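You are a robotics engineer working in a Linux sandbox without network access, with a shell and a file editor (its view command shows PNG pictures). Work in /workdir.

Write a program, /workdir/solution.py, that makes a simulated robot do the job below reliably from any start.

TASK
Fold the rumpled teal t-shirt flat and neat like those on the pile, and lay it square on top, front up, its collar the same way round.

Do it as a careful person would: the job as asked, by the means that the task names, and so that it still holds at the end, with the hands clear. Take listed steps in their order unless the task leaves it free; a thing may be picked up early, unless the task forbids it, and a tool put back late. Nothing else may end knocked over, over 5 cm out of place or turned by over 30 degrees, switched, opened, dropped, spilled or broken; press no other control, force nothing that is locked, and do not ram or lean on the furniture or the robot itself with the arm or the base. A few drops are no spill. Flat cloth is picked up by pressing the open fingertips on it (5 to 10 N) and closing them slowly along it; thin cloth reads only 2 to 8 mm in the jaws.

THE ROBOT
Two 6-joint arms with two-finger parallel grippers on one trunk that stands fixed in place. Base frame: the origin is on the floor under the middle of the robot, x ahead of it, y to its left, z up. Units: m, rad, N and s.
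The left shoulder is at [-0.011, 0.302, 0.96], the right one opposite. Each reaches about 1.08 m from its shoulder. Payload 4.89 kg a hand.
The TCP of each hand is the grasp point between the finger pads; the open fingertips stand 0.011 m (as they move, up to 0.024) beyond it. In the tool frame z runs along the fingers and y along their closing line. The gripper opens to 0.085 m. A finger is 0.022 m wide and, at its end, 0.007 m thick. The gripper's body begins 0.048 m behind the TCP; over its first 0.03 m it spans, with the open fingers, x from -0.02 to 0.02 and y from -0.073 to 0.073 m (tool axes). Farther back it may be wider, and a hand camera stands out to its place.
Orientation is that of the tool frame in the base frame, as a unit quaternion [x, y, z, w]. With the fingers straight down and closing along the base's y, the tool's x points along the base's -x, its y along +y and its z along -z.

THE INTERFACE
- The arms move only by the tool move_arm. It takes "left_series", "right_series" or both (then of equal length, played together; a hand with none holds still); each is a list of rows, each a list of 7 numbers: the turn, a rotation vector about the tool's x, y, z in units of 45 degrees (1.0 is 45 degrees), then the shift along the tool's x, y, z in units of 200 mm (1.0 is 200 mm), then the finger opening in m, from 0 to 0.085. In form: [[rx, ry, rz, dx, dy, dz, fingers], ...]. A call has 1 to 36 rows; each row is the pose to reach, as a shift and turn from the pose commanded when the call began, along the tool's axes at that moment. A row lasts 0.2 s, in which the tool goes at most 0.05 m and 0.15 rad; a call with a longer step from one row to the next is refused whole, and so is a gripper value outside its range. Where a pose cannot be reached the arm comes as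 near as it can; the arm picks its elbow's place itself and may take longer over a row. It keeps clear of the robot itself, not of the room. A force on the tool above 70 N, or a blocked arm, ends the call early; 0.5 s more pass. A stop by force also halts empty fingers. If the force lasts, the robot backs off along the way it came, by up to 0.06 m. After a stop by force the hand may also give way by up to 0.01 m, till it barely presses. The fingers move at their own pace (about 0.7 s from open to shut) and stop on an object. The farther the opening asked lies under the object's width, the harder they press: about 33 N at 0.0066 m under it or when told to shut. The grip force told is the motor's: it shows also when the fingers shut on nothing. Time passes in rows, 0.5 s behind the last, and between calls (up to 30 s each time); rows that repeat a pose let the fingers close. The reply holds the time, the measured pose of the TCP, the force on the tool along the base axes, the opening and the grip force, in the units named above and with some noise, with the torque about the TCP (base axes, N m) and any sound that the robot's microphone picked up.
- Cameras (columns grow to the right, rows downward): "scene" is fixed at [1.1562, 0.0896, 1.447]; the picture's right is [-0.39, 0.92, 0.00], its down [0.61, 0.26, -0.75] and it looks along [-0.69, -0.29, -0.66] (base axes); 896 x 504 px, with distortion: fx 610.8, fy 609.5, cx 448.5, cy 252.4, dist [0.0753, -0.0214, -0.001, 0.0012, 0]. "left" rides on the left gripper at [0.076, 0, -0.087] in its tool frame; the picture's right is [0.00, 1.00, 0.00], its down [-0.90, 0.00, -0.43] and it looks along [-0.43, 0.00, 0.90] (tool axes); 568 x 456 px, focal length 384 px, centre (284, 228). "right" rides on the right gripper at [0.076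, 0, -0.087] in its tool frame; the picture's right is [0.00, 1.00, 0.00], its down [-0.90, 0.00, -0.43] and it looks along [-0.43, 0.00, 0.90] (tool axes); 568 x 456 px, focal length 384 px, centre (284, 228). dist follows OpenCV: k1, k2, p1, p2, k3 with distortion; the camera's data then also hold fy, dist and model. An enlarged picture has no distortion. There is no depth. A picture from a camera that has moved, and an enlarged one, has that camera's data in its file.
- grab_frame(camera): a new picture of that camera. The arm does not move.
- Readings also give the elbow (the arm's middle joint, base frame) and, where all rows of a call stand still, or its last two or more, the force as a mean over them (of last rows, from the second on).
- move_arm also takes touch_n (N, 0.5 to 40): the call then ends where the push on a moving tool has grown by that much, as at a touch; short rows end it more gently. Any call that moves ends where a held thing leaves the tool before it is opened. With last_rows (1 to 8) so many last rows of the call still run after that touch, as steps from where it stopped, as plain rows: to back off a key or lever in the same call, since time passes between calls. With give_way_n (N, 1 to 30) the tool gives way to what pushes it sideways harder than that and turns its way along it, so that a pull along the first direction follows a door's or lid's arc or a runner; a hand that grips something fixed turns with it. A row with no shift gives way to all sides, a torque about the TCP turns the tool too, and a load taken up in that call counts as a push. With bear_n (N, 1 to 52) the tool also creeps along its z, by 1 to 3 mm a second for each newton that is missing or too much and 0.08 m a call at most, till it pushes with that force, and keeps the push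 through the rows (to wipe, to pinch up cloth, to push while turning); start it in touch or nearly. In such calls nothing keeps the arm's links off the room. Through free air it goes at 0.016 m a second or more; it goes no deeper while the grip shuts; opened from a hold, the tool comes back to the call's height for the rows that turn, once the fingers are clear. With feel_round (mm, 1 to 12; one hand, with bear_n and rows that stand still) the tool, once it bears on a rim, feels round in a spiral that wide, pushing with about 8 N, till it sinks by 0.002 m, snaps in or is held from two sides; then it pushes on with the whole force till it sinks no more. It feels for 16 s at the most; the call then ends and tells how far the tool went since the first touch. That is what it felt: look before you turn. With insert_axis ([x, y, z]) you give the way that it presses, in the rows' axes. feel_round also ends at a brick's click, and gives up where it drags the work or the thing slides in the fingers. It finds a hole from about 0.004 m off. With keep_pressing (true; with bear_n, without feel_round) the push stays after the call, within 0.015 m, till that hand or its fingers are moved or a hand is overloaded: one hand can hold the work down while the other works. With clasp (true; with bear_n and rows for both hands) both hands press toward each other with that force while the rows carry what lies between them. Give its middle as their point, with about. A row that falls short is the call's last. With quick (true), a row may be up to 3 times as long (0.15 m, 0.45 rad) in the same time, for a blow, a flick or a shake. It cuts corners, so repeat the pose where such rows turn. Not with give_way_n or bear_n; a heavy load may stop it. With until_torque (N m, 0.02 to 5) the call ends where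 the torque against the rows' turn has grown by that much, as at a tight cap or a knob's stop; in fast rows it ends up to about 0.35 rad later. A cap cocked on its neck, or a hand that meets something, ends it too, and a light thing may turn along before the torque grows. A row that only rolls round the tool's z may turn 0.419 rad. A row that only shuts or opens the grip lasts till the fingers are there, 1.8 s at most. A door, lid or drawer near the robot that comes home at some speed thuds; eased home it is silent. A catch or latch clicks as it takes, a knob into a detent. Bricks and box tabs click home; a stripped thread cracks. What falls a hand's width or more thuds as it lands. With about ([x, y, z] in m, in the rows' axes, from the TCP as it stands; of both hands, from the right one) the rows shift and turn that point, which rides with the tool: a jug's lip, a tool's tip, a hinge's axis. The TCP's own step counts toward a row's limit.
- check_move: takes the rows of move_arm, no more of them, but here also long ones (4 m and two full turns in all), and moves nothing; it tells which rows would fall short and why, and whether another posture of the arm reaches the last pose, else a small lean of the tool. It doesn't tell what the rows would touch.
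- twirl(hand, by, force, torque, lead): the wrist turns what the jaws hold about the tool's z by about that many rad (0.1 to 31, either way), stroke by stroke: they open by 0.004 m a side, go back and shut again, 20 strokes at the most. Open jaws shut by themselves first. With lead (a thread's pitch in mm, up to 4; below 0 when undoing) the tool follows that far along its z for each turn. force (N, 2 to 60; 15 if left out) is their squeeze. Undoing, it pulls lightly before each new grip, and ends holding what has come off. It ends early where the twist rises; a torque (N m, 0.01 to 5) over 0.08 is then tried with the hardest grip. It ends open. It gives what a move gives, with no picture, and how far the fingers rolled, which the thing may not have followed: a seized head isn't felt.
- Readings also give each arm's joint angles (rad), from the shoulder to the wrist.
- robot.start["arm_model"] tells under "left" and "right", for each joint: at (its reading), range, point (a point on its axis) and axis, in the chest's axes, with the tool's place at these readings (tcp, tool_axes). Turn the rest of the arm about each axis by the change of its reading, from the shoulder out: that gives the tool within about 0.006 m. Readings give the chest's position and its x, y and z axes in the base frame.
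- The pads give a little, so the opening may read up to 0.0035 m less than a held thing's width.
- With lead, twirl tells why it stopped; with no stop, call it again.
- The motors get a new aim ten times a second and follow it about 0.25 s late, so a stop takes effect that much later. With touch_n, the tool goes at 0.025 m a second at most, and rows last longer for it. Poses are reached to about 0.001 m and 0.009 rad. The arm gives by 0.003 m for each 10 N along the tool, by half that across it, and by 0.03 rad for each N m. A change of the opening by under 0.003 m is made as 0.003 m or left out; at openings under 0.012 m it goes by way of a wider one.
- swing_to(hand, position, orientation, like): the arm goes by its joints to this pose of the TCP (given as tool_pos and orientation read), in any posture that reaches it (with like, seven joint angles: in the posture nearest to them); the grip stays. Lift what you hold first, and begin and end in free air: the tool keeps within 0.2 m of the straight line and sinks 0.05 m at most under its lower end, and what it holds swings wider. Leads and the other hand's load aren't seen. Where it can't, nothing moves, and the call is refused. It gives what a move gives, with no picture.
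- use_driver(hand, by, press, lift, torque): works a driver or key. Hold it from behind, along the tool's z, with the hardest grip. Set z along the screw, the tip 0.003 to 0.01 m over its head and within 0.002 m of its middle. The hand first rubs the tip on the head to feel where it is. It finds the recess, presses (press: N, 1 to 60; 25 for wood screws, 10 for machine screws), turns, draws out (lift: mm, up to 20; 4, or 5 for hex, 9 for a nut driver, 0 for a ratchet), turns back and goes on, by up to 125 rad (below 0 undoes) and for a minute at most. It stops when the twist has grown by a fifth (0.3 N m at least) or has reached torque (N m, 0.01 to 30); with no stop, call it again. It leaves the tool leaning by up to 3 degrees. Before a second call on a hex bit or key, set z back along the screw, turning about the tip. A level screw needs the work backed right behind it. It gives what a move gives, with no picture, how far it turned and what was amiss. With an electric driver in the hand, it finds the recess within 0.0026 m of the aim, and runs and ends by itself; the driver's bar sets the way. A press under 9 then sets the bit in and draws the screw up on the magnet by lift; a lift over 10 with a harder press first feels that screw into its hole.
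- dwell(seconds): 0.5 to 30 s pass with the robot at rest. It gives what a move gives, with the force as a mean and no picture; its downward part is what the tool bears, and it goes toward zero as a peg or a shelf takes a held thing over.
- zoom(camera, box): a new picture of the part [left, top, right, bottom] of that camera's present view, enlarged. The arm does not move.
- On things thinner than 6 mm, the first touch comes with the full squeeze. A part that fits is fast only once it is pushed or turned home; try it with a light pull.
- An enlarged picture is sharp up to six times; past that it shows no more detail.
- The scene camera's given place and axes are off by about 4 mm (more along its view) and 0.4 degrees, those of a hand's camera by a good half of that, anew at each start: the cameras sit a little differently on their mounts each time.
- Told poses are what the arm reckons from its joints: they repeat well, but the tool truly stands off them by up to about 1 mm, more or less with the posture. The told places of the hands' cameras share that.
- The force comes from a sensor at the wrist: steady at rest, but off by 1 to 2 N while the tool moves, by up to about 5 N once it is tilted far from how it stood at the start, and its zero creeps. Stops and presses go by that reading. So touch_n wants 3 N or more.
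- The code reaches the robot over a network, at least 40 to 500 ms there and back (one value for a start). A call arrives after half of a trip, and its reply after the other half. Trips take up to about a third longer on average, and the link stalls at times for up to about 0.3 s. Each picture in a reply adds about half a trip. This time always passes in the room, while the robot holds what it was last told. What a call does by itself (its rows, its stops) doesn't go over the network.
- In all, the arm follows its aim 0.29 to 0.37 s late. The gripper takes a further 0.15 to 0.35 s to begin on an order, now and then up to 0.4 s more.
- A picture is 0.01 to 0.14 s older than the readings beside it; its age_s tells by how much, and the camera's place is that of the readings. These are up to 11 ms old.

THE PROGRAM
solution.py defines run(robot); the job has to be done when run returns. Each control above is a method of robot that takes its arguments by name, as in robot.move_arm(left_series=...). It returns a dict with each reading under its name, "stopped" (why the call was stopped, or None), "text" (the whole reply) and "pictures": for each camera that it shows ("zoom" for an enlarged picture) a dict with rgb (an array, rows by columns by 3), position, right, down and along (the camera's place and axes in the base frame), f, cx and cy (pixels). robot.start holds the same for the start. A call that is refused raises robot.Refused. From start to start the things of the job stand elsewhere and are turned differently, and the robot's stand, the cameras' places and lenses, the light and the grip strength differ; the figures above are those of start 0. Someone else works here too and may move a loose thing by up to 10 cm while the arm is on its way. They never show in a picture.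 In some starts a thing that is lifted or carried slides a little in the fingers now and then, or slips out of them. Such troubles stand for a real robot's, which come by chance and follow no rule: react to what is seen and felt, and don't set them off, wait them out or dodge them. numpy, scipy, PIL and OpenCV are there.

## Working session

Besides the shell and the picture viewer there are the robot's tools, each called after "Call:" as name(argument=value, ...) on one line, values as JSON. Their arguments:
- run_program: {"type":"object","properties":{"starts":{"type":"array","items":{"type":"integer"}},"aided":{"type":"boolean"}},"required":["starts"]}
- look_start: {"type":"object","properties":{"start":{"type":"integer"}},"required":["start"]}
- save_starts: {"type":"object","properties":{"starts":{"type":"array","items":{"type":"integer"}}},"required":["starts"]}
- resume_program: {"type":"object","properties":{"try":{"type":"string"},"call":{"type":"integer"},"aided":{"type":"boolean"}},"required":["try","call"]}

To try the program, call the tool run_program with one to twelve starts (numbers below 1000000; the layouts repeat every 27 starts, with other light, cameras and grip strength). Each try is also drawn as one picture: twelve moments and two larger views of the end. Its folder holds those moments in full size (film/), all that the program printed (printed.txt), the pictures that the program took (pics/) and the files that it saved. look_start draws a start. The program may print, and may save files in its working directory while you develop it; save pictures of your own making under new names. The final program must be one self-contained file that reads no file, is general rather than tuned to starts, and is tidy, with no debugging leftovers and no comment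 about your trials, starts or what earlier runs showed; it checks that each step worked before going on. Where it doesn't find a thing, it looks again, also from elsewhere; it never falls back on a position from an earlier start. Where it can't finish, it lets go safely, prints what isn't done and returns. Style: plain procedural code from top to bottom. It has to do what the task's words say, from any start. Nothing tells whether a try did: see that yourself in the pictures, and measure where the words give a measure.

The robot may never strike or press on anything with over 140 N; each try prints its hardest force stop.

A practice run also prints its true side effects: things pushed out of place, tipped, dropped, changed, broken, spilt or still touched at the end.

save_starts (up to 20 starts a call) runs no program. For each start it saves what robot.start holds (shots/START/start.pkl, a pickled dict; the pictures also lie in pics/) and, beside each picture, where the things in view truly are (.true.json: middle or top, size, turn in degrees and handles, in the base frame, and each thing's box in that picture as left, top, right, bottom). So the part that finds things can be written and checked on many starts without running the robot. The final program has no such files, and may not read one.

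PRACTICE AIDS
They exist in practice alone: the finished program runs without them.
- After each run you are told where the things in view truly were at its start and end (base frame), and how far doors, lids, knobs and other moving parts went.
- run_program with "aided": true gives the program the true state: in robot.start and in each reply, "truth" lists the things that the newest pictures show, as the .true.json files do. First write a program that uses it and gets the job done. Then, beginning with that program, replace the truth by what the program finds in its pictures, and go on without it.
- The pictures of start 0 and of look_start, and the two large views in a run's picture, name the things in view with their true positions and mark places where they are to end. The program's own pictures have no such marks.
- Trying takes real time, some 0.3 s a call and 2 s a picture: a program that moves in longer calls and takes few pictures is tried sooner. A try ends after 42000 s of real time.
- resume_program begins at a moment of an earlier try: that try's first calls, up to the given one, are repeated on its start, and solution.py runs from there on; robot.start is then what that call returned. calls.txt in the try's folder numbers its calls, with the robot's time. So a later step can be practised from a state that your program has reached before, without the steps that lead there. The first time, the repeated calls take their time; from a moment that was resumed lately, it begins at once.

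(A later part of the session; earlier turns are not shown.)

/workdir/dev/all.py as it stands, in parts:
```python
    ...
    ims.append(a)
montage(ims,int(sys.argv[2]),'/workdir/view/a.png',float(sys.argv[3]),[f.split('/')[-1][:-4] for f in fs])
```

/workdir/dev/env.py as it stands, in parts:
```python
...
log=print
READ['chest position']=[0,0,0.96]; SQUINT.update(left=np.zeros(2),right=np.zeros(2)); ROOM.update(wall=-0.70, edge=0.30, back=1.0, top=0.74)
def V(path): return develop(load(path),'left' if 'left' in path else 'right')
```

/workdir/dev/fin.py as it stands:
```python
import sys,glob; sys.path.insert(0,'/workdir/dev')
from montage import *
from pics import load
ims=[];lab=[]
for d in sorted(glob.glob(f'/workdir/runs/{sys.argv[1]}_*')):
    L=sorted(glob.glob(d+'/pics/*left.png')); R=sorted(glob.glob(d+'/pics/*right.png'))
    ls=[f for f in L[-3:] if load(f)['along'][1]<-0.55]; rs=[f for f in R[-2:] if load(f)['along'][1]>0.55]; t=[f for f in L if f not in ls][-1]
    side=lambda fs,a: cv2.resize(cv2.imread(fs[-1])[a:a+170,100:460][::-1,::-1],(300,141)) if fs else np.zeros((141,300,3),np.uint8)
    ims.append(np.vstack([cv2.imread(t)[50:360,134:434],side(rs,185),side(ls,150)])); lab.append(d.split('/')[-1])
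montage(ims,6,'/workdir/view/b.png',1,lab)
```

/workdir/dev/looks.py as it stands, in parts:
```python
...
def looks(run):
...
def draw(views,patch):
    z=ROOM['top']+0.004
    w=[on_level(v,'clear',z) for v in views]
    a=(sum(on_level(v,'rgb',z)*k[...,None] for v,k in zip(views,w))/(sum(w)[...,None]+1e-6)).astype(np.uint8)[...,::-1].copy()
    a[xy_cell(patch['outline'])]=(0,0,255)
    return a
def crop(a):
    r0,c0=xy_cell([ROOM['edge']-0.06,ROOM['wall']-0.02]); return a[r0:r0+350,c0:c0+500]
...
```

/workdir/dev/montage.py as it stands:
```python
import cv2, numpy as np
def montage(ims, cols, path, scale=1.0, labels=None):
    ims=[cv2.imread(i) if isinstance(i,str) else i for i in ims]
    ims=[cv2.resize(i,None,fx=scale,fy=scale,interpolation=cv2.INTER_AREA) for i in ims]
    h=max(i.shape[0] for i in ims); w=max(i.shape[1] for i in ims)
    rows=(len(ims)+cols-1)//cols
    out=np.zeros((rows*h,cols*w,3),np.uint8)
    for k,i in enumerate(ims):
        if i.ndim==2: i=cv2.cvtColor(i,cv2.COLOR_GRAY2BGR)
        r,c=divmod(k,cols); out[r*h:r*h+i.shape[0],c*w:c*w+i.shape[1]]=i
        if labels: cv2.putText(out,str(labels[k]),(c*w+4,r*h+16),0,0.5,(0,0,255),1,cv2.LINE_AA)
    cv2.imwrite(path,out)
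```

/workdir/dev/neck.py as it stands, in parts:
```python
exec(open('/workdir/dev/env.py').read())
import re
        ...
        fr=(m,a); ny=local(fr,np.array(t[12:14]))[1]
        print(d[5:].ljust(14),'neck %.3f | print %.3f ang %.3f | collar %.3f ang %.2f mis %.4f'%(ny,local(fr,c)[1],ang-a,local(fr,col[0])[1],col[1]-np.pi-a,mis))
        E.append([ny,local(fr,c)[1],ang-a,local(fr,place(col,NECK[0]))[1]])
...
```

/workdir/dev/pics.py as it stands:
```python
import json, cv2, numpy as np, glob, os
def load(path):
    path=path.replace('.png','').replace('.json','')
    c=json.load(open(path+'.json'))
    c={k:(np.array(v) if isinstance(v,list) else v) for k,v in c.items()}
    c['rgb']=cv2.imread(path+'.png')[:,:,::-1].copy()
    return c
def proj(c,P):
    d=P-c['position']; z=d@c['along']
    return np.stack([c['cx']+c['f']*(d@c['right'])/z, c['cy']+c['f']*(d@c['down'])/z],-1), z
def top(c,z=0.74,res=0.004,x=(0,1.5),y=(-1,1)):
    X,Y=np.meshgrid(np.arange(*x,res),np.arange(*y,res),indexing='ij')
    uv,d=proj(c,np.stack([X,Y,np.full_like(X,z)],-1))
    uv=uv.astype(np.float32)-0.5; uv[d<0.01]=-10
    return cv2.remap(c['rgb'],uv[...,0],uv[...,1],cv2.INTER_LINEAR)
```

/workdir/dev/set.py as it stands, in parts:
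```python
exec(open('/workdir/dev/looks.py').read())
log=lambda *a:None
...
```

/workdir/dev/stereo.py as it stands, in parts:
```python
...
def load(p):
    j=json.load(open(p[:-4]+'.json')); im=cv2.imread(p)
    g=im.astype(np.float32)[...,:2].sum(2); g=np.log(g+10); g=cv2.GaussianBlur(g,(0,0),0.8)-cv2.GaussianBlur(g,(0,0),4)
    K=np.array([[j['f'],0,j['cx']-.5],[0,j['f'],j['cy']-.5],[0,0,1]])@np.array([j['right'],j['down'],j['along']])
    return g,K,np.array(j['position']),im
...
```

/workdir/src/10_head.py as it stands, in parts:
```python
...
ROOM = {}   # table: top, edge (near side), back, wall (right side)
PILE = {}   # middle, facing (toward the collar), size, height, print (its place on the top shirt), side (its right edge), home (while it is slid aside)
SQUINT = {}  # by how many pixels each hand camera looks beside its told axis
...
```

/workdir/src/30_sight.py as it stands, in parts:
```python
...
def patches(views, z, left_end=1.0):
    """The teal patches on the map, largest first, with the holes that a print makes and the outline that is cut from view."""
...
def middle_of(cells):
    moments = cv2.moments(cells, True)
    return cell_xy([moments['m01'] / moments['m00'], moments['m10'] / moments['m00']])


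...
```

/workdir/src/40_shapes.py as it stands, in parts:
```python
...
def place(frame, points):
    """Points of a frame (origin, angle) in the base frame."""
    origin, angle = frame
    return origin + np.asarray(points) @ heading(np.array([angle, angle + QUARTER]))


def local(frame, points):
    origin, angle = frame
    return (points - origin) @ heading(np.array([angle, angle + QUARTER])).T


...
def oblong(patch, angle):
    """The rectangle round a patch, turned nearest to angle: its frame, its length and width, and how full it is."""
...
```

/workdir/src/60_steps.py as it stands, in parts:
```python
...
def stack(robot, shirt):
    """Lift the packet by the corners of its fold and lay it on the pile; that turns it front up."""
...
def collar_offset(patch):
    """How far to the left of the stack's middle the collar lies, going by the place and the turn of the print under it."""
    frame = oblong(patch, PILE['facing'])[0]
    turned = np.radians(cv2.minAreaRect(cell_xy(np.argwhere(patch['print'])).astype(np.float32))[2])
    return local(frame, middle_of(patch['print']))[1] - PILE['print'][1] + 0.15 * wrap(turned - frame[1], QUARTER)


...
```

Call:
run_program(starts=[189,190,191,192,193,194,195,196,197,198,199,200])

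```text
start 189: the program ran to its end; ended at 291 s after 127 calls; force stops 0; side effects: none; picture: runs/053_start189/film.png
truly, at the start (base frame, m): rumpled teal t-shirt middle [0.845, -0.211, 0.783], its own corners (two of the hem, then the upper outer ends) [[0.723, -0.163, 0.745], [0.872, -0.208, 0.747], [0.72, -0.288, 0.742], [0.789, -0.126, 0.741]], the middle of its top edge [0.964, -0.29, 0.746], 14% lying open
truly, at the end (base frame, m): rumpled teal t-shirt middle [0.809, 0.479, 0.791], its own corners (two of the hem, then the upper outer ends) [[0.961, 0.56, 0.787], [0.977, 0.369, 0.786], [0.914, 0.52, 0.793], [0.894, 0.429, 0.784]], the middle of its top edge [0.979, 0.473, 0.781], 27% lying open
The shirt lies folded on the pile.

start 190: the program ran to its end; ended at 211 s after 104 calls; force stops 0; side effects: none; picture: runs/053_start190/film.png
truly, at the start (base frame, m): rumpled teal t-shirt middle [0.752, -0.239, 0.783], its own corners (two of the hem, then the upper outer ends) [[0.622, -0.264, 0.745], [0.773, -0.222, 0.747], [0.688, -0.371, 0.742], [0.658, -0.197, 0.741]], the middle of its top edge [0.894, -0.241, 0.746], 14% lying open
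truly, at the end (base frame, m): rumpled teal t-shirt middle [0.811, 0.482, 0.792], its own corners (two of the hem, then the upper outer ends) [[0.963, 0.56, 0.787], [0.961, 0.406, 0.785], [0.921, 0.522, 0.796], [0.898, 0.464, 0.787]], the middle of its top edge [0.983, 0.482, 0.781], 27% lying open
The shirt lies folded on the pile.

start 191: the program ran to its end; ended at 217 s after 116 calls; force stops 0; side effects: none; picture: runs/053_start191/film.png
truly, at the start (base frame, m): rumpled teal t-shirt middle [0.654, -0.162, 0.783], its own corners (two of the hem, then the upper outer ends) [[0.523, -0.179, 0.745], [0.676, -0.146, 0.747], [0.582, -0.289, 0.742], [0.563, -0.115, 0.741]], the middle of its top edge [0.796, -0.173, 0.746], 14% lying open
truly, at the end (base frame, m): rumpled teal t-shirt middle [0.656, 0.483, 0.792], its own corners (two of the hem, then the upper outer ends) [[0.783, 0.595, 0.781], [0.779, 0.409, 0.781], [0.759, 0.516, 0.795], [0.713, 0.449, 0.789]], the middle of its top edge [0.838, 0.471, 0.781], 28% lying open; folded teal t-shirt middle [0.67, 0.484, 0.769], turned -89.0 degrees
The shirt lies folded on the pile.

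start 192: the program ran to its end; ended at 202 s after 105 calls; force stops 0; side effects: none; picture: runs/053_start192/film.png
truly, at the start (base frame, m): rumpled teal t-shirt middle [0.518, -0.379, 0.783], its own corners (two of the hem, then the upper outer ends) [[0.389, -0.349, 0.745], [0.544, -0.372, 0.747], [0.405, -0.473, 0.742], [0.449, -0.303, 0.741]], the middle of its top edge [0.647, -0.439, 0.746], 14% lying open
truly, at the end (base frame, m): rumpled teal t-shirt middle [0.508, 0.383, 0.793], its own corners (two of the hem, then the upper outer ends) [[0.652, 0.466, 0.787], [0.647, 0.321, 0.784], [0.617, 0.427, 0.8], [0.593, 0.347, 0.792]], the middle of its top edge [0.683, 0.381, 0.781], 27% lying open; folded teal t-shirt middle [0.521, 0.382, 0.769], turned -89.0 degrees; folded teal t-shirt middle [0.538, 0.383, 0.749], turned -91.0 degrees; red foil praline middle [0.451, 0.788, 0.757], turned 90.0 degrees
The shirt lies folded on the pile.

start 193: the program ran to its end; ended at 924 s after 406 calls; force stops 0; side effects: none; picture: runs/053_start193/film.png
truly, at the start (base frame, m): rumpled teal t-shirt middle [0.655, -0.273, 0.783], its own corners (two of the hem, then the upper outer ends) [[0.524, -0.256, 0.745], [0.681, -0.263, 0.747], [0.553, -0.378, 0.742], [0.579, -0.204, 0.741]], the middle of its top edge [0.79, -0.32, 0.746], 14% lying open
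truly, at the end (base frame, m): rumpled teal t-shirt middle [0.608, 0.483, 0.793], its own corners (two of the hem, then the upper outer ends) [[0.739, 0.593, 0.785], [0.745, 0.405, 0.781], [0.73, 0.487, 0.798], [0.672, 0.482, 0.785]], the middle of its top edge [0.786, 0.48, 0.781], 28% lying open; folded teal t-shirt middle [0.623, 0.481, 0.769], turned -89.0 degrees
Folding it again: the collar is not in the middle
Trying again: stopped in row 10 (right hand): the held thing left the tool; the commanded pose is now the measured one
Trying again: stopped in row 1 (right hand): the held thing left the tool; the commanded pose is now the measured one
The shirt lies folded on the pile.

start 194: the program ran to its end; ended at 246 s after 113 calls; force stops 0; side effects: none; picture: runs/053_start194/film.png
truly, at the start (base frame, m): rumpled teal t-shirt middle [0.82, -0.2, 0.783], its own corners (two of the hem, then the upper outer ends) [[0.688, -0.201, 0.745], [0.844, -0.186, 0.747], [0.733, -0.318, 0.742], [0.735, -0.142, 0.741]], the middle of its top edge [0.959, -0.227, 0.746], 14% lying open
truly, at the end (base frame, m): rumpled teal t-shirt middle [0.802, 0.488, 0.792], its own corners (two of the hem, then the upper outer ends) [[0.949, 0.571, 0.789], [0.959, 0.395, 0.79], [0.898, 0.517, 0.792], [0.888, 0.462, 0.784]], the middle of its top edge [0.972, 0.485, 0.781], 28% lying open
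The shirt lies folded on the pile.

start 195: the program ran to its end; ended at 184 s after 100 calls; force stops 0; side effects: none; picture: runs/053_start195/film.png
truly, at the start (base frame, m): rumpled teal t-shirt middle [0.776, -0.24, 0.783], its own corners (two of the hem, then the upper outer ends) [[0.644, -0.253, 0.745], [0.798, -0.225, 0.747], [0.699, -0.365, 0.742], [0.686, -0.19, 0.741]], the middle of its top edge [0.917, -0.256, 0.746], 14% lying open
truly, at the end (base frame, m): rumpled teal t-shirt middle [0.752, 0.434, 0.792], its own corners (two of the hem, then the upper outer ends) [[0.898, 0.499, 0.799], [0.908, 0.364, 0.787], [0.853, 0.467, 0.801], [0.817, 0.389, 0.784]], the middle of its top edge [0.914, 0.434, 0.781], 26% lying open; folded teal t-shirt middle [0.769, 0.435, 0.769], turned -89.0 degrees
The shirt lies folded on the pile.

start 196: the program ran to its end; ended at 228 s after 100 calls; force stops 0; side effects: none; picture: runs/053_start196/film.png
truly, at the start (base frame, m): rumpled teal t-shirt middle [0.403, -0.271, 0.783], its own corners (two of the hem, then the upper outer ends) [[0.284, -0.215, 0.745], [0.43, -0.27, 0.747], [0.273, -0.34, 0.742], [0.352, -0.183, 0.741]], the middle of its top edge [0.516, -0.357, 0.746], 14% lying open
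truly, at the end (base frame, m): rumpled teal t-shirt middle [0.399, 0.485, 0.791], its own corners (two of the hem, then the upper outer ends) [[0.539, 0.548, 0.789], [0.543, 0.429, 0.785], [0.51, 0.537, 0.798], [0.473, 0.439, 0.788]], the middle of its top edge [0.579, 0.48, 0.781], 28% lying open; folded teal t-shirt middle [0.411, 0.485, 0.769], turned -89.0 degrees; folded teal t-shirt middle [0.429, 0.481, 0.749], turned -92.0 degrees
The shirt lies folded on the pile.

start 197: the program ran to its end; ended at 210 s after 110 calls; force stops 0; side effects: none; picture: runs/053_start197/film.png
truly, at the start (base frame, m): rumpled teal t-shirt middle [0.813, -0.177, 0.783], its own corners (two of the hem, then the upper outer ends) [[0.684, -0.149, 0.745], [0.839, -0.169, 0.747], [0.702, -0.273, 0.742], [0.744, -0.102, 0.741]], the middle of its top edge [0.943, -0.235, 0.746], 14% lying open
truly, at the end (base frame, m): rumpled teal t-shirt middle [0.809, 0.483, 0.793], its own corners (two of the hem, then the upper outer ends) [[0.958, 0.578, 0.792], [0.967, 0.412, 0.785], [0.92, 0.49, 0.8], [0.894, 0.482, 0.784]], the middle of its top edge [0.969, 0.477, 0.781], 27% lying open
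The shirt lies folded on the pile.

start 198: the program ran to its end; ended at 182 s after 93 calls; force stops 0; side effects: none; picture: runs/053_start198/film.png
truly, at the start (base frame, m): rumpled teal t-shirt middle [0.541, -0.276, 0.783], its own corners (two of the hem, then the upper outer ends) [[0.414, -0.24, 0.745], [0.568, -0.271, 0.747], [0.424, -0.365, 0.742], [0.477, -0.197, 0.741]], the middle of its top edge [0.667, -0.343, 0.746], 14% lying open
truly, at the end (base frame, m): rumpled teal t-shirt middle [0.493, 0.488, 0.792], its own corners (two of the hem, then the upper outer ends) [[0.641, 0.6, 0.786], [0.637, 0.414, 0.799], [0.6, 0.525, 0.794], [0.576, 0.445, 0.793]], the middle of its top edge [0.672, 0.49, 0.781], 27% lying open; folded teal t-shirt middle [0.513, 0.486, 0.769], turned -89.0 degrees; folded teal t-shirt middle [0.53, 0.491, 0.749], turned -91.0 degrees
The shirt lies folded on the pile.

start 199: the program ran to its end; ended at 243 s after 113 calls; force stops 0; side effects: none; picture: runs/053_start199/film.png
truly, at the start (base frame, m): rumpled teal t-shirt middle [0.716, -0.304, 0.783], its own corners (two of the hem, then the upper outer ends) [[0.584, -0.313, 0.745], [0.739, -0.289, 0.747], [0.636, -0.427, 0.742], [0.628, -0.251, 0.741]], the middle of its top edge [0.857, -0.324, 0.746], 14% lying open
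truly, at the end (base frame, m): rumpled teal t-shirt middle [0.708, 0.432, 0.792], its own corners (two of the hem, then the upper outer ends) [[0.846, 0.499, 0.783], [0.864, 0.343, 0.784], [0.817, 0.453, 0.792], [0.781, 0.409, 0.788]], the middle of its top edge [0.881, 0.448, 0.781], 28% lying open; folded teal t-shirt middle [0.723, 0.433, 0.769], turned -88.0 degrees; folded teal t-shirt middle [0.74, 0.432, 0.749], turned -91.0 degrees
The shirt lies folded on the pile.

start 200: the program ran to its end; ended at 202 s after 113 calls; force stops 0; side effects: none; picture: runs/053_start200/film.png
truly, at the start (base frame, m): rumpled teal t-shirt middle [0.589, -0.329, 0.783], its own corners (two of the hem, then the upper outer ends) [[0.459, -0.307, 0.745], [0.615, -0.32, 0.747], [0.482, -0.43, 0.742], [0.515, -0.257, 0.741]], the middle of its top edge [0.721, -0.381, 0.746], 14% lying open
truly, at the end (base frame, m): rumpled teal t-shirt middle [0.603, 0.434, 0.794], its own corners (two of the hem, then the upper outer ends) [[0.756, 0.541, 0.784], [0.757, 0.342, 0.787], [0.688, 0.468, 0.797], [0.674, 0.416, 0.784]], the middle of its top edge [0.769, 0.449, 0.781], 27% lying open; folded teal t-shirt middle [0.619, 0.434, 0.769], turned -89.0 degrees; folded teal t-shirt middle [0.636, 0.434, 0.749], turned -91.0 degrees
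The shirt lies folded on the pile.
```

```bash
cd /workdir && python3 dev/fin.py 053 && ls runs/053_start189 runs/053_start189/film
```

```text
runs/053_start189:
calls.txt
film
film.png
pics
printed.txt
solution.py

runs/053_start189/film:
00_0s.png
01_17s.png
02_37s.png
03_53s.png
04_76s.png
05_93s.png
06_123s.png
07_150s.png
08_183s.png
09_218s.png
10_256s.png
11_291s.png
```

View /workdir/view/b.png

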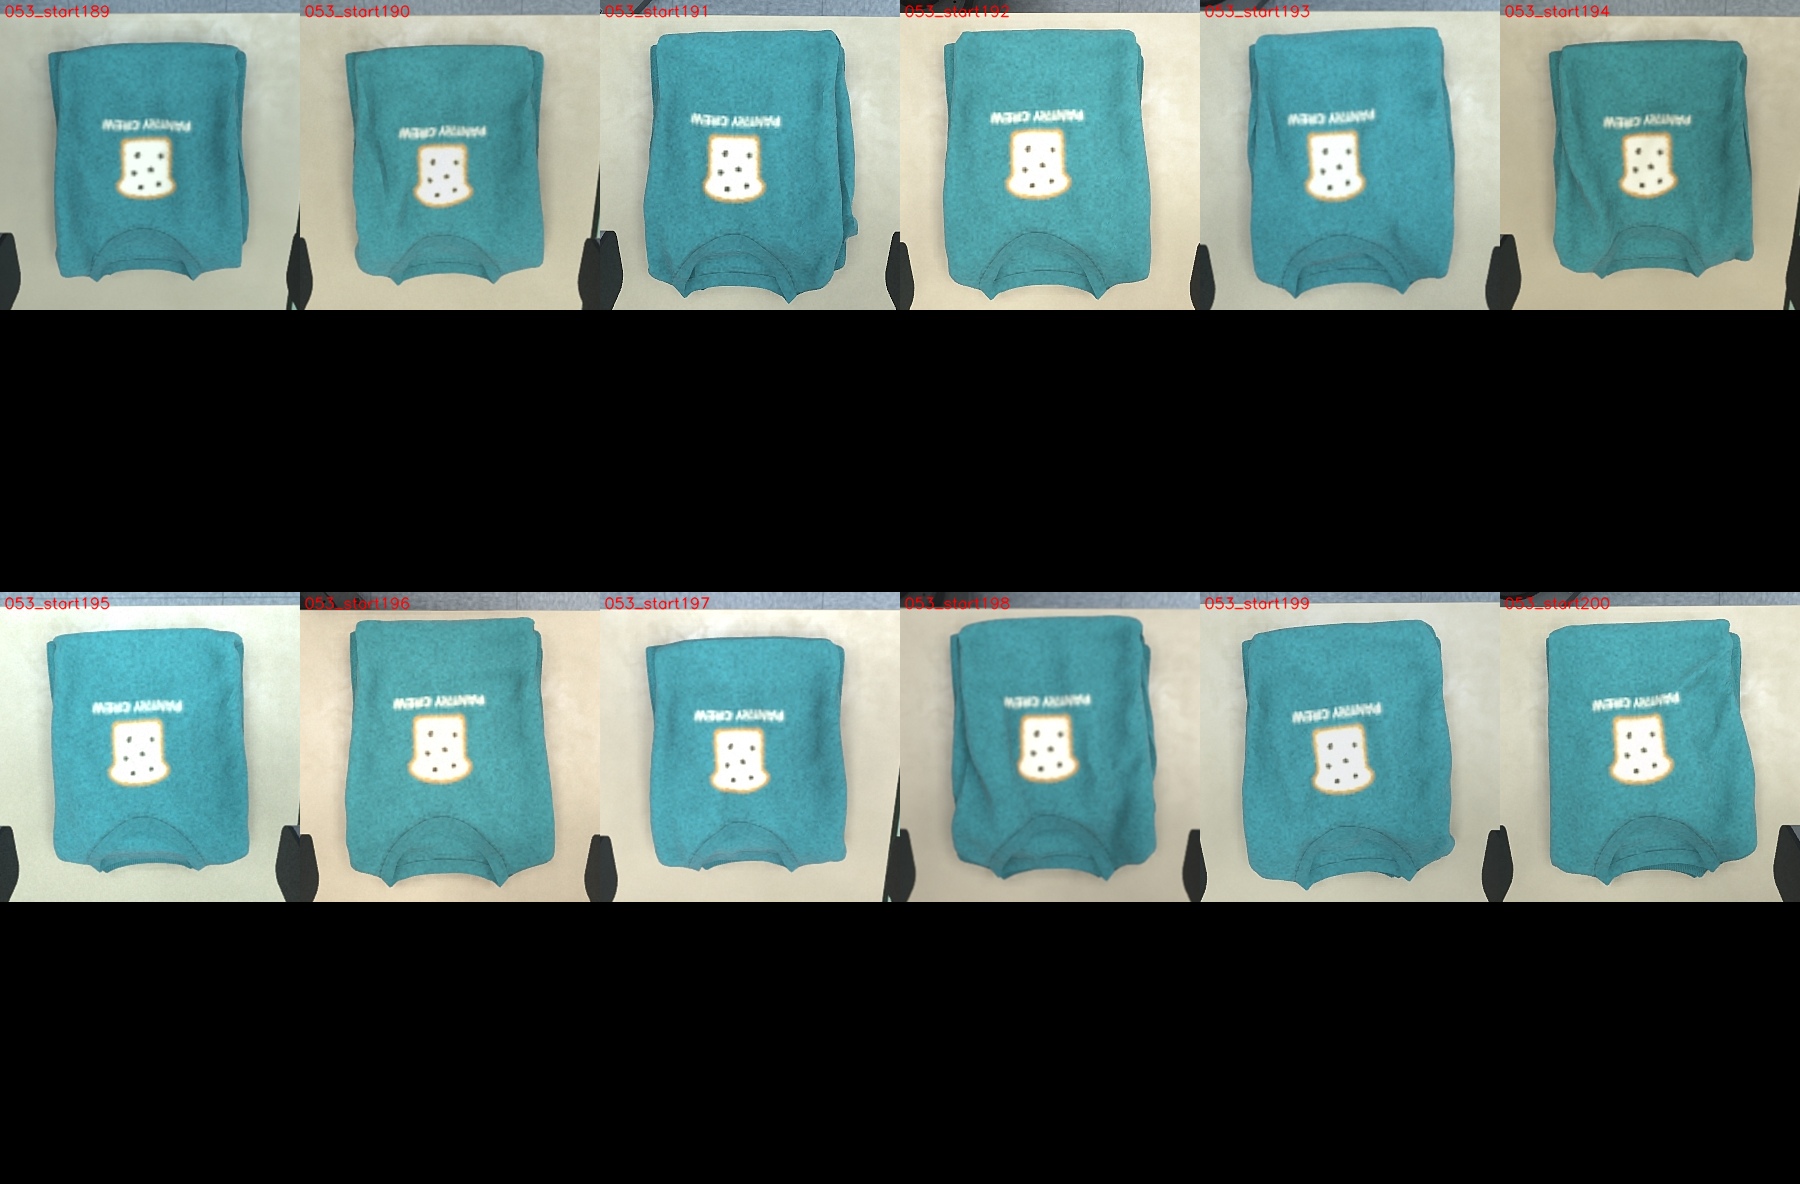

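```bash
cd /workdir && cat dev/env.py; cat > dev/meas.py <<'E'
# measures the stack in the last top view of each try against the pile in the first one (no dev log needed)
exec(open('/workdir/dev/env.py').read())
def log(*a): pass
ims=[];lab=[]
for d in sorted(glob.glob(f'/workdir/runs/{sys.argv[1]}_*')):
    SQUINT['left']=np.zeros(2)
    L=[f for f in sorted(glob.glob(d+'/pics/*left.png')) if load(f)['along'][1]>-0.5 and abs(load(f)['position'][2]-1.32)<0.012 and abs(load(f)['right'][1])>0.9]
    def P(f,z):
        v=V(f); return min([p for p in patches([v],z) if p['area']>0.04],key=lambda p:abs(p['middle'][1]-v['eye'][1])),v
    p0,_=P(L[0],0.775); p,v=P(L[-1],0.785)
    fr,size,_=oblong(p0,0); fr1,s1,fill=oblong(p,0)
    Q=local(fr,p['outline'])
    PILE.update(facing=fr[1],print=local(fr,middle_of(p0['print'])))
    print(d.split('/')[-1],'pile',size.round(3),'stack',s1.round(3),'turn %.0f'%np.degrees(fr1[1]-fr[1]),'edges out (near far right left) mm',np.rint(1000*np.array([-Q[:,0].min()-size[0]/2,Q[:,0].max()-size[0]/2,-Q[:,1].min()-size[1]/2,Q[:,1].max()-size[1]/2])).astype(int),'collar %.3f'%collar_offset(p))
    g=np.stack(np.meshgrid(np.arange(0.2,-0.2,-0.001),np.arange(0.22,-0.22,-0.001)),-1)[...,::-1]
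    W=np.concatenate([place(fr,g.reshape(-1,2)),np.full((g.size//2,1),0.785)],1)-v['eye']; u=W@v['matrix'].T; u=(u[:,:2]/u[:,2:]).reshape(g.shape).astype(np.float32)
    im=cv2.remap(cv2.imread(L[-1]),u[...,0],u[...,1],cv2.INTER_CUBIC)
    q=local(fr,p0['outline']); im[np.rint((0.22-q[:,0])*1000).astype(int),np.rint((0.2-q[:,1])*1000).astype(int)]=(0,0,255)
    ims.append(im); lab.append(d.split('/')[-1])
montage(ims,4,'/workdir/view/b.png',1,lab)
E
python3 dev/meas.py 053
```

```text
import sys,glob; sys.path.insert(0,'/workdir/dev')
for f in sorted(glob.glob('/workdir/src/*.py'))+['/workdir/dev/devlog.py']: exec(compile(open(f).read(),f,'exec'))
from pics import load
from montage import montage
log=print
READ['chest position']=[0,0,0.96]; SQUINT.update(left=np.zeros(2),right=np.zeros(2)); ROOM.update(wall=-0.70, edge=0.30, back=1.0, top=0.74)
def V(path): return develop(load(path),'left' if 'left' in path else 'right')
053_start189 pile [0.353 0.279] stack [0.361 0.299] turn -0 edges out (near far right left) mm [-3  9 15  3] collar -0.005
053_start190 pile [0.35  0.277] stack [0.362 0.293] turn 1 edges out (near far right left) mm [-5 17  6  7] collar -0.009
053_start191 pile [0.355 0.278] stack [0.378 0.302] turn 1 edges out (near far right left) mm [ 1 20 13  9] collar -0.027
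053_start192 pile [0.357 0.28 ] stack [0.374 0.29 ] turn -1 edges out (near far right left) mm [ 1 15  7  1] collar -0.006
053_start193 pile [0.355 0.28 ] stack [0.371 0.29 ] turn 1 edges out (near far right left) mm [ 1 17  7 -2] collar -0.019
053_start194 pile [0.351 0.278] stack [0.356 0.308] turn 1 edges out (near far right left) mm [ 3  1 11 17] collar -0.008
053_start195 pile [0.35  0.277] stack [0.35  0.294] turn 1 edges out (near far right left) mm [ 0 -1  8  7] collar -0.010
053_start196 pile [0.353 0.277] stack [0.371 0.29 ] turn 0 edges out (near far right left) mm [9 7 8 3] collar -0.005
053_start197 pile [0.353 0.28 ] stack [0.354 0.304] turn -1 edges out (near far right left) mm [ 0  1 12  9] collar -0.012
053_start198 pile [0.352 0.277] stack [0.364 0.286] turn -1 edges out (near far right left) mm [12 -1  0  7] collar -0.006
053_start199 pile [0.356 0.282] stack [0.371 0.302] turn 4 edges out (near far right left) mm [ 2 17 11  9] collar 0.003
053_start200 pile [0.351 0.278] stack [0.361 0.293] turn 1 edges out (near far right left) mm [ 3  7  2 10] collar -0.005
```

View /workdir/runs/053_start191/film.png

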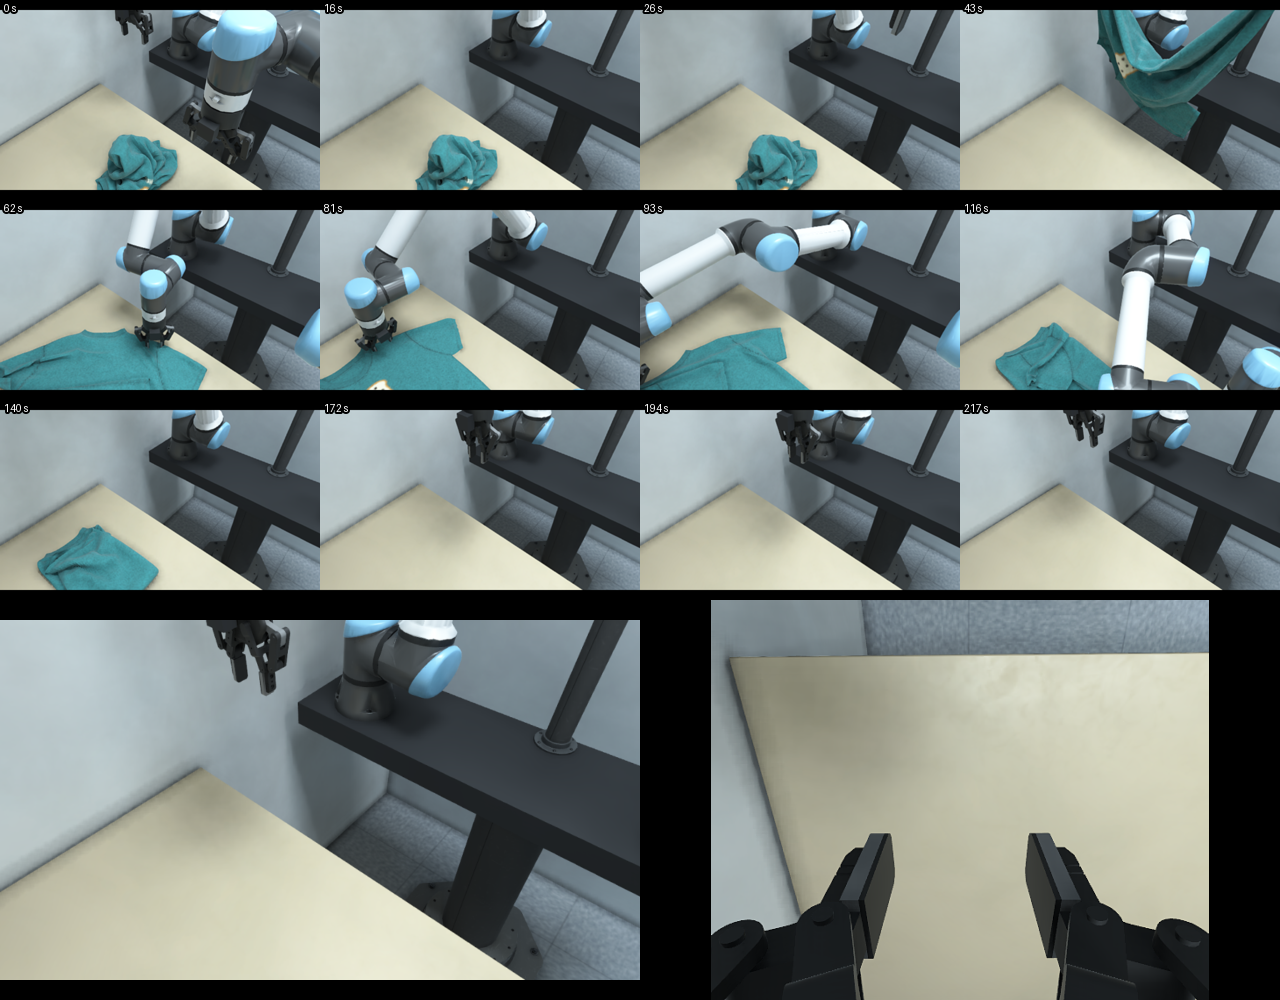

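View /workdir/view/b.png

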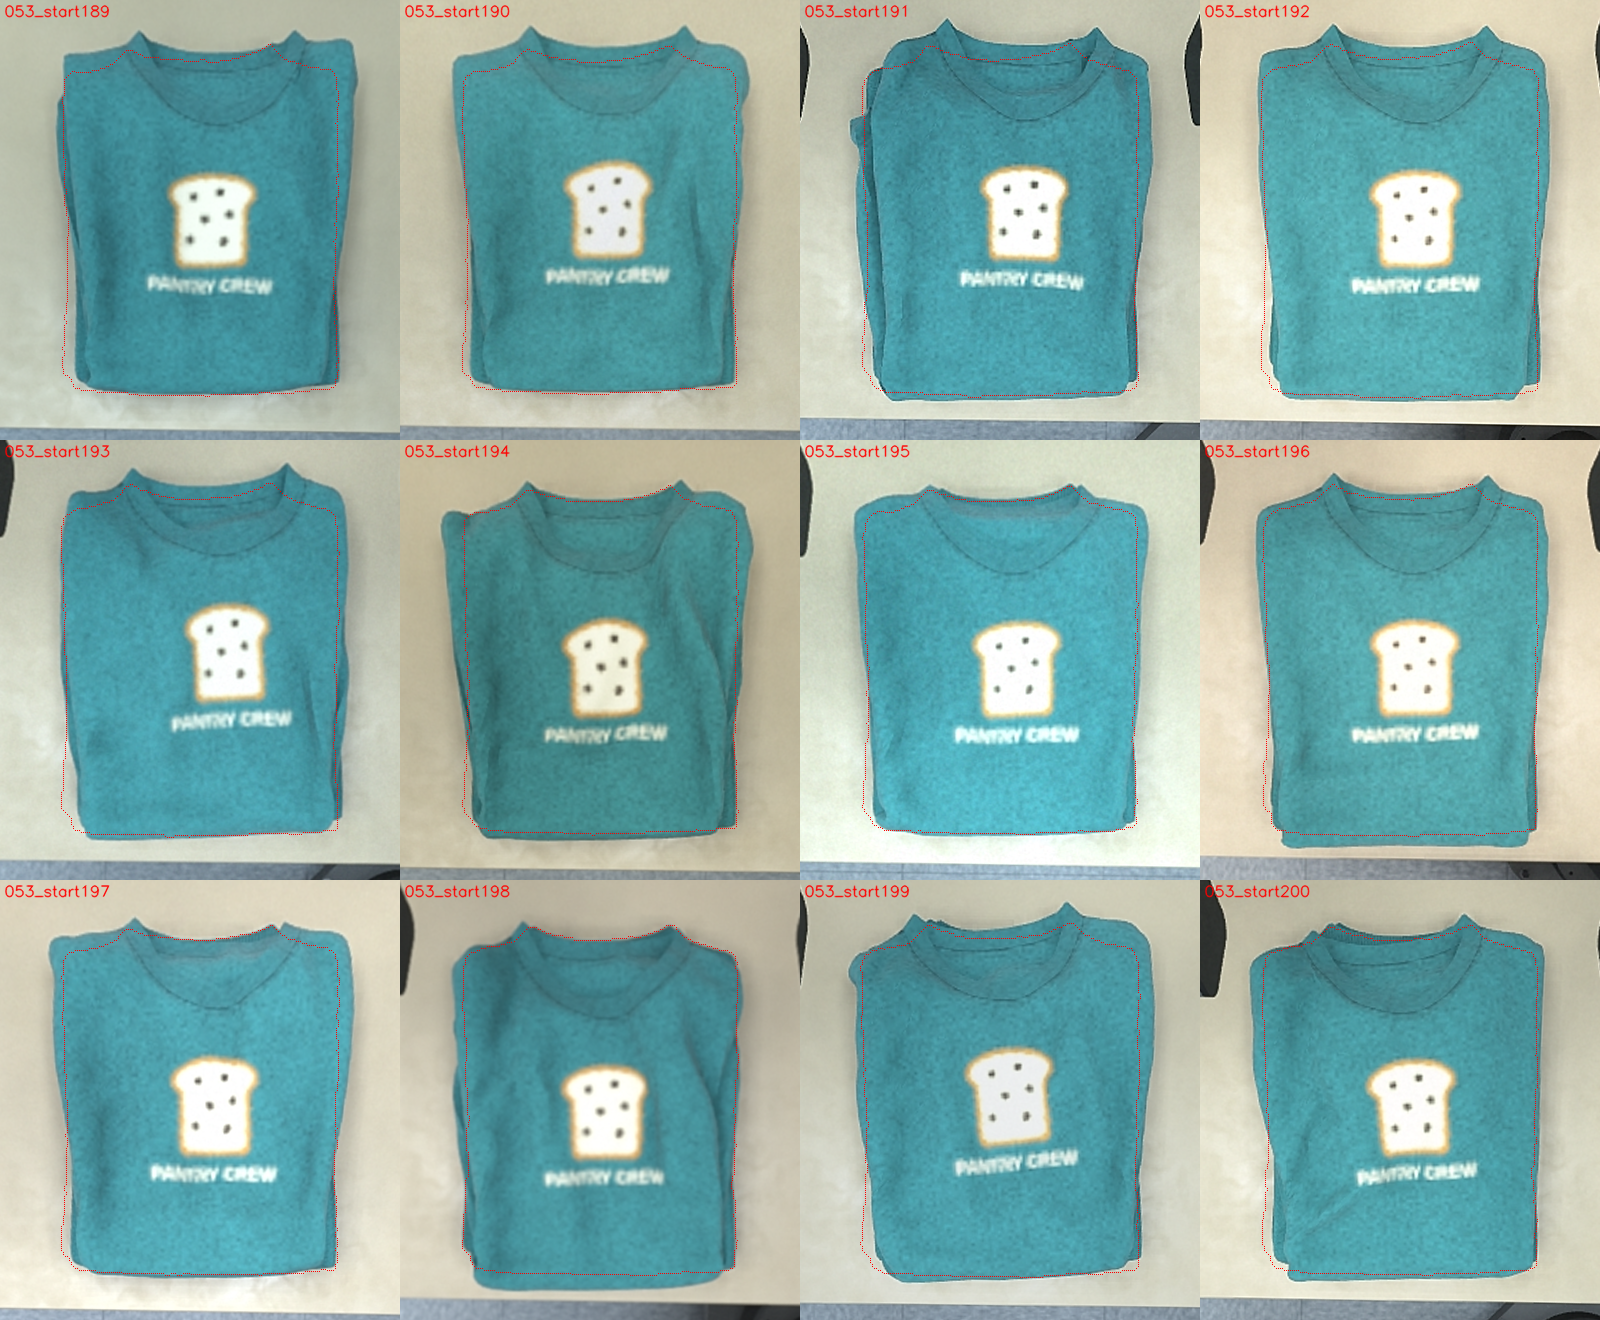

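```bash
cd /workdir && cmp solution.py dev/final_053.py && echo same
```

```text
same
```

```bash
cd /workdir && grep -l folded shots/*/pics/*.true.json | head -3; f=$(grep -l folded shots/*/pics/*.true.json | head -1); python3 -c "
import json,sys
for t in json.load(open('$f')): print(t)"; for d in runs/052_start16[0349] runs/052_start183; do echo $d; grep -h 'stacked\|corners' $d/log.txt | tail -2 | cut -c1-260; done
```

```text
runs/052_start160
[ 3487  225.5]    stacked [0.372 0.3  ] 0.8740315114080777 (array([-0.183,  0.189]), [[-133, -138, -144, -149, -151, -151], [135, 135, 141, 145, 146, 148]])
[ 3508  238.9] corners [[0.349, 0.567, 0.799], [0.346, 0.315, 0.803], [0.664, 0.283, 0.768], [0.659, 0.58, 0.802]]
runs/052_start163
[ 3366  222.9]    stacked [0.341 0.311] 0.8527843129784176 (array([-0.177,  0.162]), [[-132, -131, -131, -134, -141, -142], [133, 135, 146, 157, 163, 168]])
[ 3398  231.4]    stacked [0.341 0.307] 0.8590490784146855 (array([-0.177,  0.162]), [[-132, -131, -131, -134, -141, -142], [133, 134, 144, 155, 159, 164]])
runs/052_start164
[ 3453  239.1]    stacked [0.359 0.293] 0.8970351716093615 (array([-0.185,  0.172]), [[-136, -135, -142, -147, -149, -149], [134, 138, 142, 142, 141, 142]])
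[ 3480  253.0] corners [[0.485, 0.615, 0.801], [0.49, 0.367, 0.791], [0.82, 0.358, 0.796], [0.793, 0.625, 0.814]]
runs/052_start169
[ 3058  182.3] corners [[0.236, 0.217, 0.797], [0.254, -0.012, 0.79], [0.584, -0.014, 0.78], [0.56, 0.259, 0.789]]
[ 3139  200.6] corners [[0.234, 0.6, 0.797], [0.246, 0.371, 0.789], [0.576, 0.36, 0.78], [0.56, 0.633, 0.789]]
runs/052_start183
[ 3258  187.9]    stacked [0.361 0.289] 0.8767277323389168 (array([-0.184,  0.175]), [[-135, -136, -138, -140, -139, -141], [134, 132, 134, 140, 147, 147]])
[ 3311  203.7] corners [[0.643, 0.608, 0.794], [0.638, 0.369, 0.791], [0.973, 0.369, 0.793], [0.949, 0.631, 0.802]]Traceback (most recent call last):
  File "<string>", line 3, in <module>
    for t in json.load(open('')): print(t)
                       ~~~~^^^^
FileNotFoundError: [Errno 2] No such file or directory: ''
```

```bash
cd /workdir && ls shots shots/3 shots/3/pics; grep -rl folded --include='*.json' . | head -5; grep -rh "folded teal" --include='*.txt' runs | head -3 | cut -c1-900; cat shots/3/pics/*right.true.json | head -c 1500
```

```text
shots:
0
1
10
11
12
13
14
15
16
17
18
19
2
20
21
22
23
24
25
26
27
28
29
3
4
5
54
55
6
7
8
9

shots/3:
pics
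start.pkl

shots/3/pics:
000_left.json
000_left.png
000_left.true.json
000_right.json
000_right.png
000_right.true.json
000_scene.json
000_scene.png
000_scene.true.json
  snap left real 5.3 [{'name': 'rumpled teal t-shirt', 'centre': [0.492, -0.201, 1.205], 'corners': [[0.441, -0.129, 1.014], [0.373, -0.267, 1.105], [0.576, -0.251, 1.07], [0.578, -0.115, 1.09]], 'top_z': 1.414, 'own_corners': [[0.444, -0.284, 1.053], [0.494, -0.166, 1.184], [0.563, -0.255, 1.061], [0.404, -0.189, 0.984]], 'lies_open': 0.09, 'neck': [0.578, -0.115, 1.09]}, {'name': 'folded teal t-shirt', 'centre': [0.513, 0.386, 0.769], 'size': [0.286, 0.372, 0.02], 'yaw': -89.0, 'tilt': 0, 'foot_top_z': [0.76, 0.779]}, {'name': 'folded teal t-shirt', 'centre': [0.531, 0.391, 0.749], 'size': [0.286, 0.372, 0.02], 'yaw': -91.0, 'tilt': 0, 'foot_top_z': [0.736, 0.762]}]
  snap scene real 8.9 [{'name': 'rumpled teal t-shirt', 'centre': [0.493, -0.195, 1.204], 'corners': [[0.375, -0.254, 1.096], [0.575, -0.239, 1.068], [0.583, -0.111, 1.092], [0.463, -0.1, 1.026]], 'top_z': 1.414, 'own_corners': [[0.444, -0.271, 1.049], [0.494, -0.159, 1.185], [0.562, -0.242, 1.058], [0.416, -0.179, 0.983]], 'lies_open': 0.08, 'neck': [0.575, -0.104, 1.093]}, {'name': 'folded teal t-shirt', 'centre': [0.513, 0.386, 0.769], 'size': [0.286, 0.372, 0.02], 'yaw': -89.0, 'tilt': 0, 'foot_top_z': [0.76, 0.779]}, {'name': 'folded teal t-shirt', 'centre': [0.531, 0.391, 0.749], 'size': [0.286, 0.372, 0.02], 'yaw': -91.0, 'tilt': 0, 'foot_top_z': [0.736, 0.762]}]
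  snap left real 5.2 [{'name': 'rumpled teal t-shirt', 'centre': [0.492, -0.194, 1.204], 'corners': [[0.444, -0.113, 1.017], [0.376, -0.256, 1.101], [0.584, -0.228, 1.07], [0.573, -0.102, 1.093]], 'top_z': 1.414, 'own_corners': [[0.443, -0.271, 1.049], [0.494, -0.159, 1.185], [0.563, -0.239, 1.058], [0.408, -0.172, 0.984]], 'lies_open': 0.09, 'neck': [0.573, -0.102, 1.093]}, {'name': 'folded teal t-shirt', 'centre': [0.513, 0.386, 0.769], 'size': [0.286, 0.372, 0.02], 'yaw': -89.0, 'tilt': 0, 'foot_top_z': [0.76, 0.779]}, {'name': 'folded teal t-shirt', 'centre': [0.531, 0.391, 0.749], 'size': [0.286, 0.372, 0.02], 'yaw': -91.0, 'tilt': 0, 'foot_top_z': [0.736, 0.762]}]
{"time_s": 0.0, "things": [{"name": "rumpled teal t-shirt", "centre": [0.518, -0.379, 0.783], "corners": [[0.405, -0.278, 0.75], [0.423, -0.493, 0.743], [0.636, -0.457, 0.742], [0.619, -0.331, 0.785]], "top_z": 0.905, "own_corners": [[0.389, -0.349, 0.745], [0.544, -0.372, 0.747], [0.405, -0.473, 0.742], [0.449, -0.303, 0.741]], "lies_open": 0.14, "neck": [0.647, -0.439, 0.746], "box": [245, 95, 484, 354]}]}
```

```bash
cd /workdir && cat dev/looks.py; head -30 runs/053_start193/calls.txt | cut -c1-150; ls runs/053_start193/pics | grep -c png
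```

```text
# rebuild look_at_shirt patches from saved pics: pairs of consecutive left/right pics
exec(open('/workdir/dev/env.py').read())
import re, json
def looks(run):
    ck=sorted(glob.glob(f'/workdir/runs/{run}/ck_*.pkl'))
    if not ck: return
    st,notes,R,P,S,G=pickle.load(open(ck[0],'rb'))
    ROOM.update(R); PILE.update(P); SQUINT.update(S)
    fs=sorted(glob.glob(f'/workdir/runs/{run}/pics/*.png'))
    for a,b in zip(fs,fs[1:]):
        if a.endswith('left.png') and b.endswith('right.png'):
            ja,jb=(json.load(open(f[:-4]+'.json')) for f in (a,b))
            pa,pb=np.array(ja['position']),np.array(jb['position'])
            if abs(pa[2]-ROOM['top']-0.68)<0.012 and abs(pa[1]-pb[1]-0.436)<0.03:
                views=[V(a),V(b)]
                f=[p for p in patches(views,ROOM['top']+0.004,PILE['side']-0.005) if p['area']>0.02]
                if f: yield a,views,f[0]
def draw(views,patch):
    z=ROOM['top']+0.004
    w=[on_level(v,'clear',z) for v in views]
    a=(sum(on_level(v,'rgb',z)*k[...,None] for v,k in zip(views,w))/(sum(w)[...,None]+1e-6)).astype(np.uint8)[...,::-1].copy()
    a[xy_cell(patch['outline'])]=(0,0,255)
    return a
def crop(a):
    r0,c0=xy_cell([ROOM['edge']-0.06,ROOM['wall']-0.02]); return a[r0:r0+350,c0:c0+500]
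def mark(a,pts,col=(0,255,255),r=1):
    for p in np.atleast_2d(pts): cv2.circle(a,tuple(int(c) for c in xy_cell(p))[::-1],r,col,-1)
1 2.3 s move_arm
2 2.5 s grab_frame
3 2.8 s grab_frame
4 5.2 s move_arm
5 5.4 s grab_frame
6 5.8 s grab_frame
7 8.8 s move_arm
8 9.0 s grab_frame
9 9.3 s grab_frame
10 11.9 s move_arm
11 12.1 s grab_frame
12 12.4 s grab_frame
13 14.4 s move_arm
14 16.1 s move_arm
15 17.2 s move_arm
16 19.5 s move_arm
17 22.6 s move_arm
18 23.7 s move_arm
19 26.3 s move_arm
20 26.5 s grab_frame
21 28.7 s move_arm
22 28.9 s grab_frame
23 29.3 s grab_frame
24 31.4 s move_arm
25 31.7 s grab_frame
26 34.8 s move_arm
27 36.5 s move_arm
28 40.2 s move_arm
29 41.5 s move_arm
30 42.8 s move_arm
87
```

```bash
cd /workdir && cat > dev/story.py <<'E'
# maps of every look at the shirt in an unlogged try: story.py RUN edge wall
exec(open('/workdir/dev/looks.py').read())
def log(*a): pass
run=sys.argv[1]; ROOM.update(edge=float(sys.argv[2]),wall=float(sys.argv[3]))
fs=sorted(glob.glob(f'/workdir/runs/{run}/pics/*.png')); ims=[];lab=[]
for a,b in zip(fs,fs[1:]):
    if a.endswith('left.png') and b.endswith('right.png'):
        ja,jb=(json.load(open(f[:-4]+'.json')) for f in (a,b)); pa,pb=np.array(ja['position']),np.array(jb['position'])
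        if abs(pa[2]-ROOM['top']-0.68)<0.012 and abs(pa[1]-pb[1]-0.436)<0.03:
            views=[V(a),V(b)]; f=[p for p in patches(views,ROOM['top']+0.004,0.33) if p['area']>0.02]
            ims.append(crop(draw(views,f[0]))); lab.append(os.path.basename(a)[:3]+' %.0f'%ja.get('time_s',0))
montage(ims,6,'/workdir/view/a.png',0.6,lab)
E
python3 dev/story.py 053_start193 0.4 -0.65
```

```text
(no output)
```

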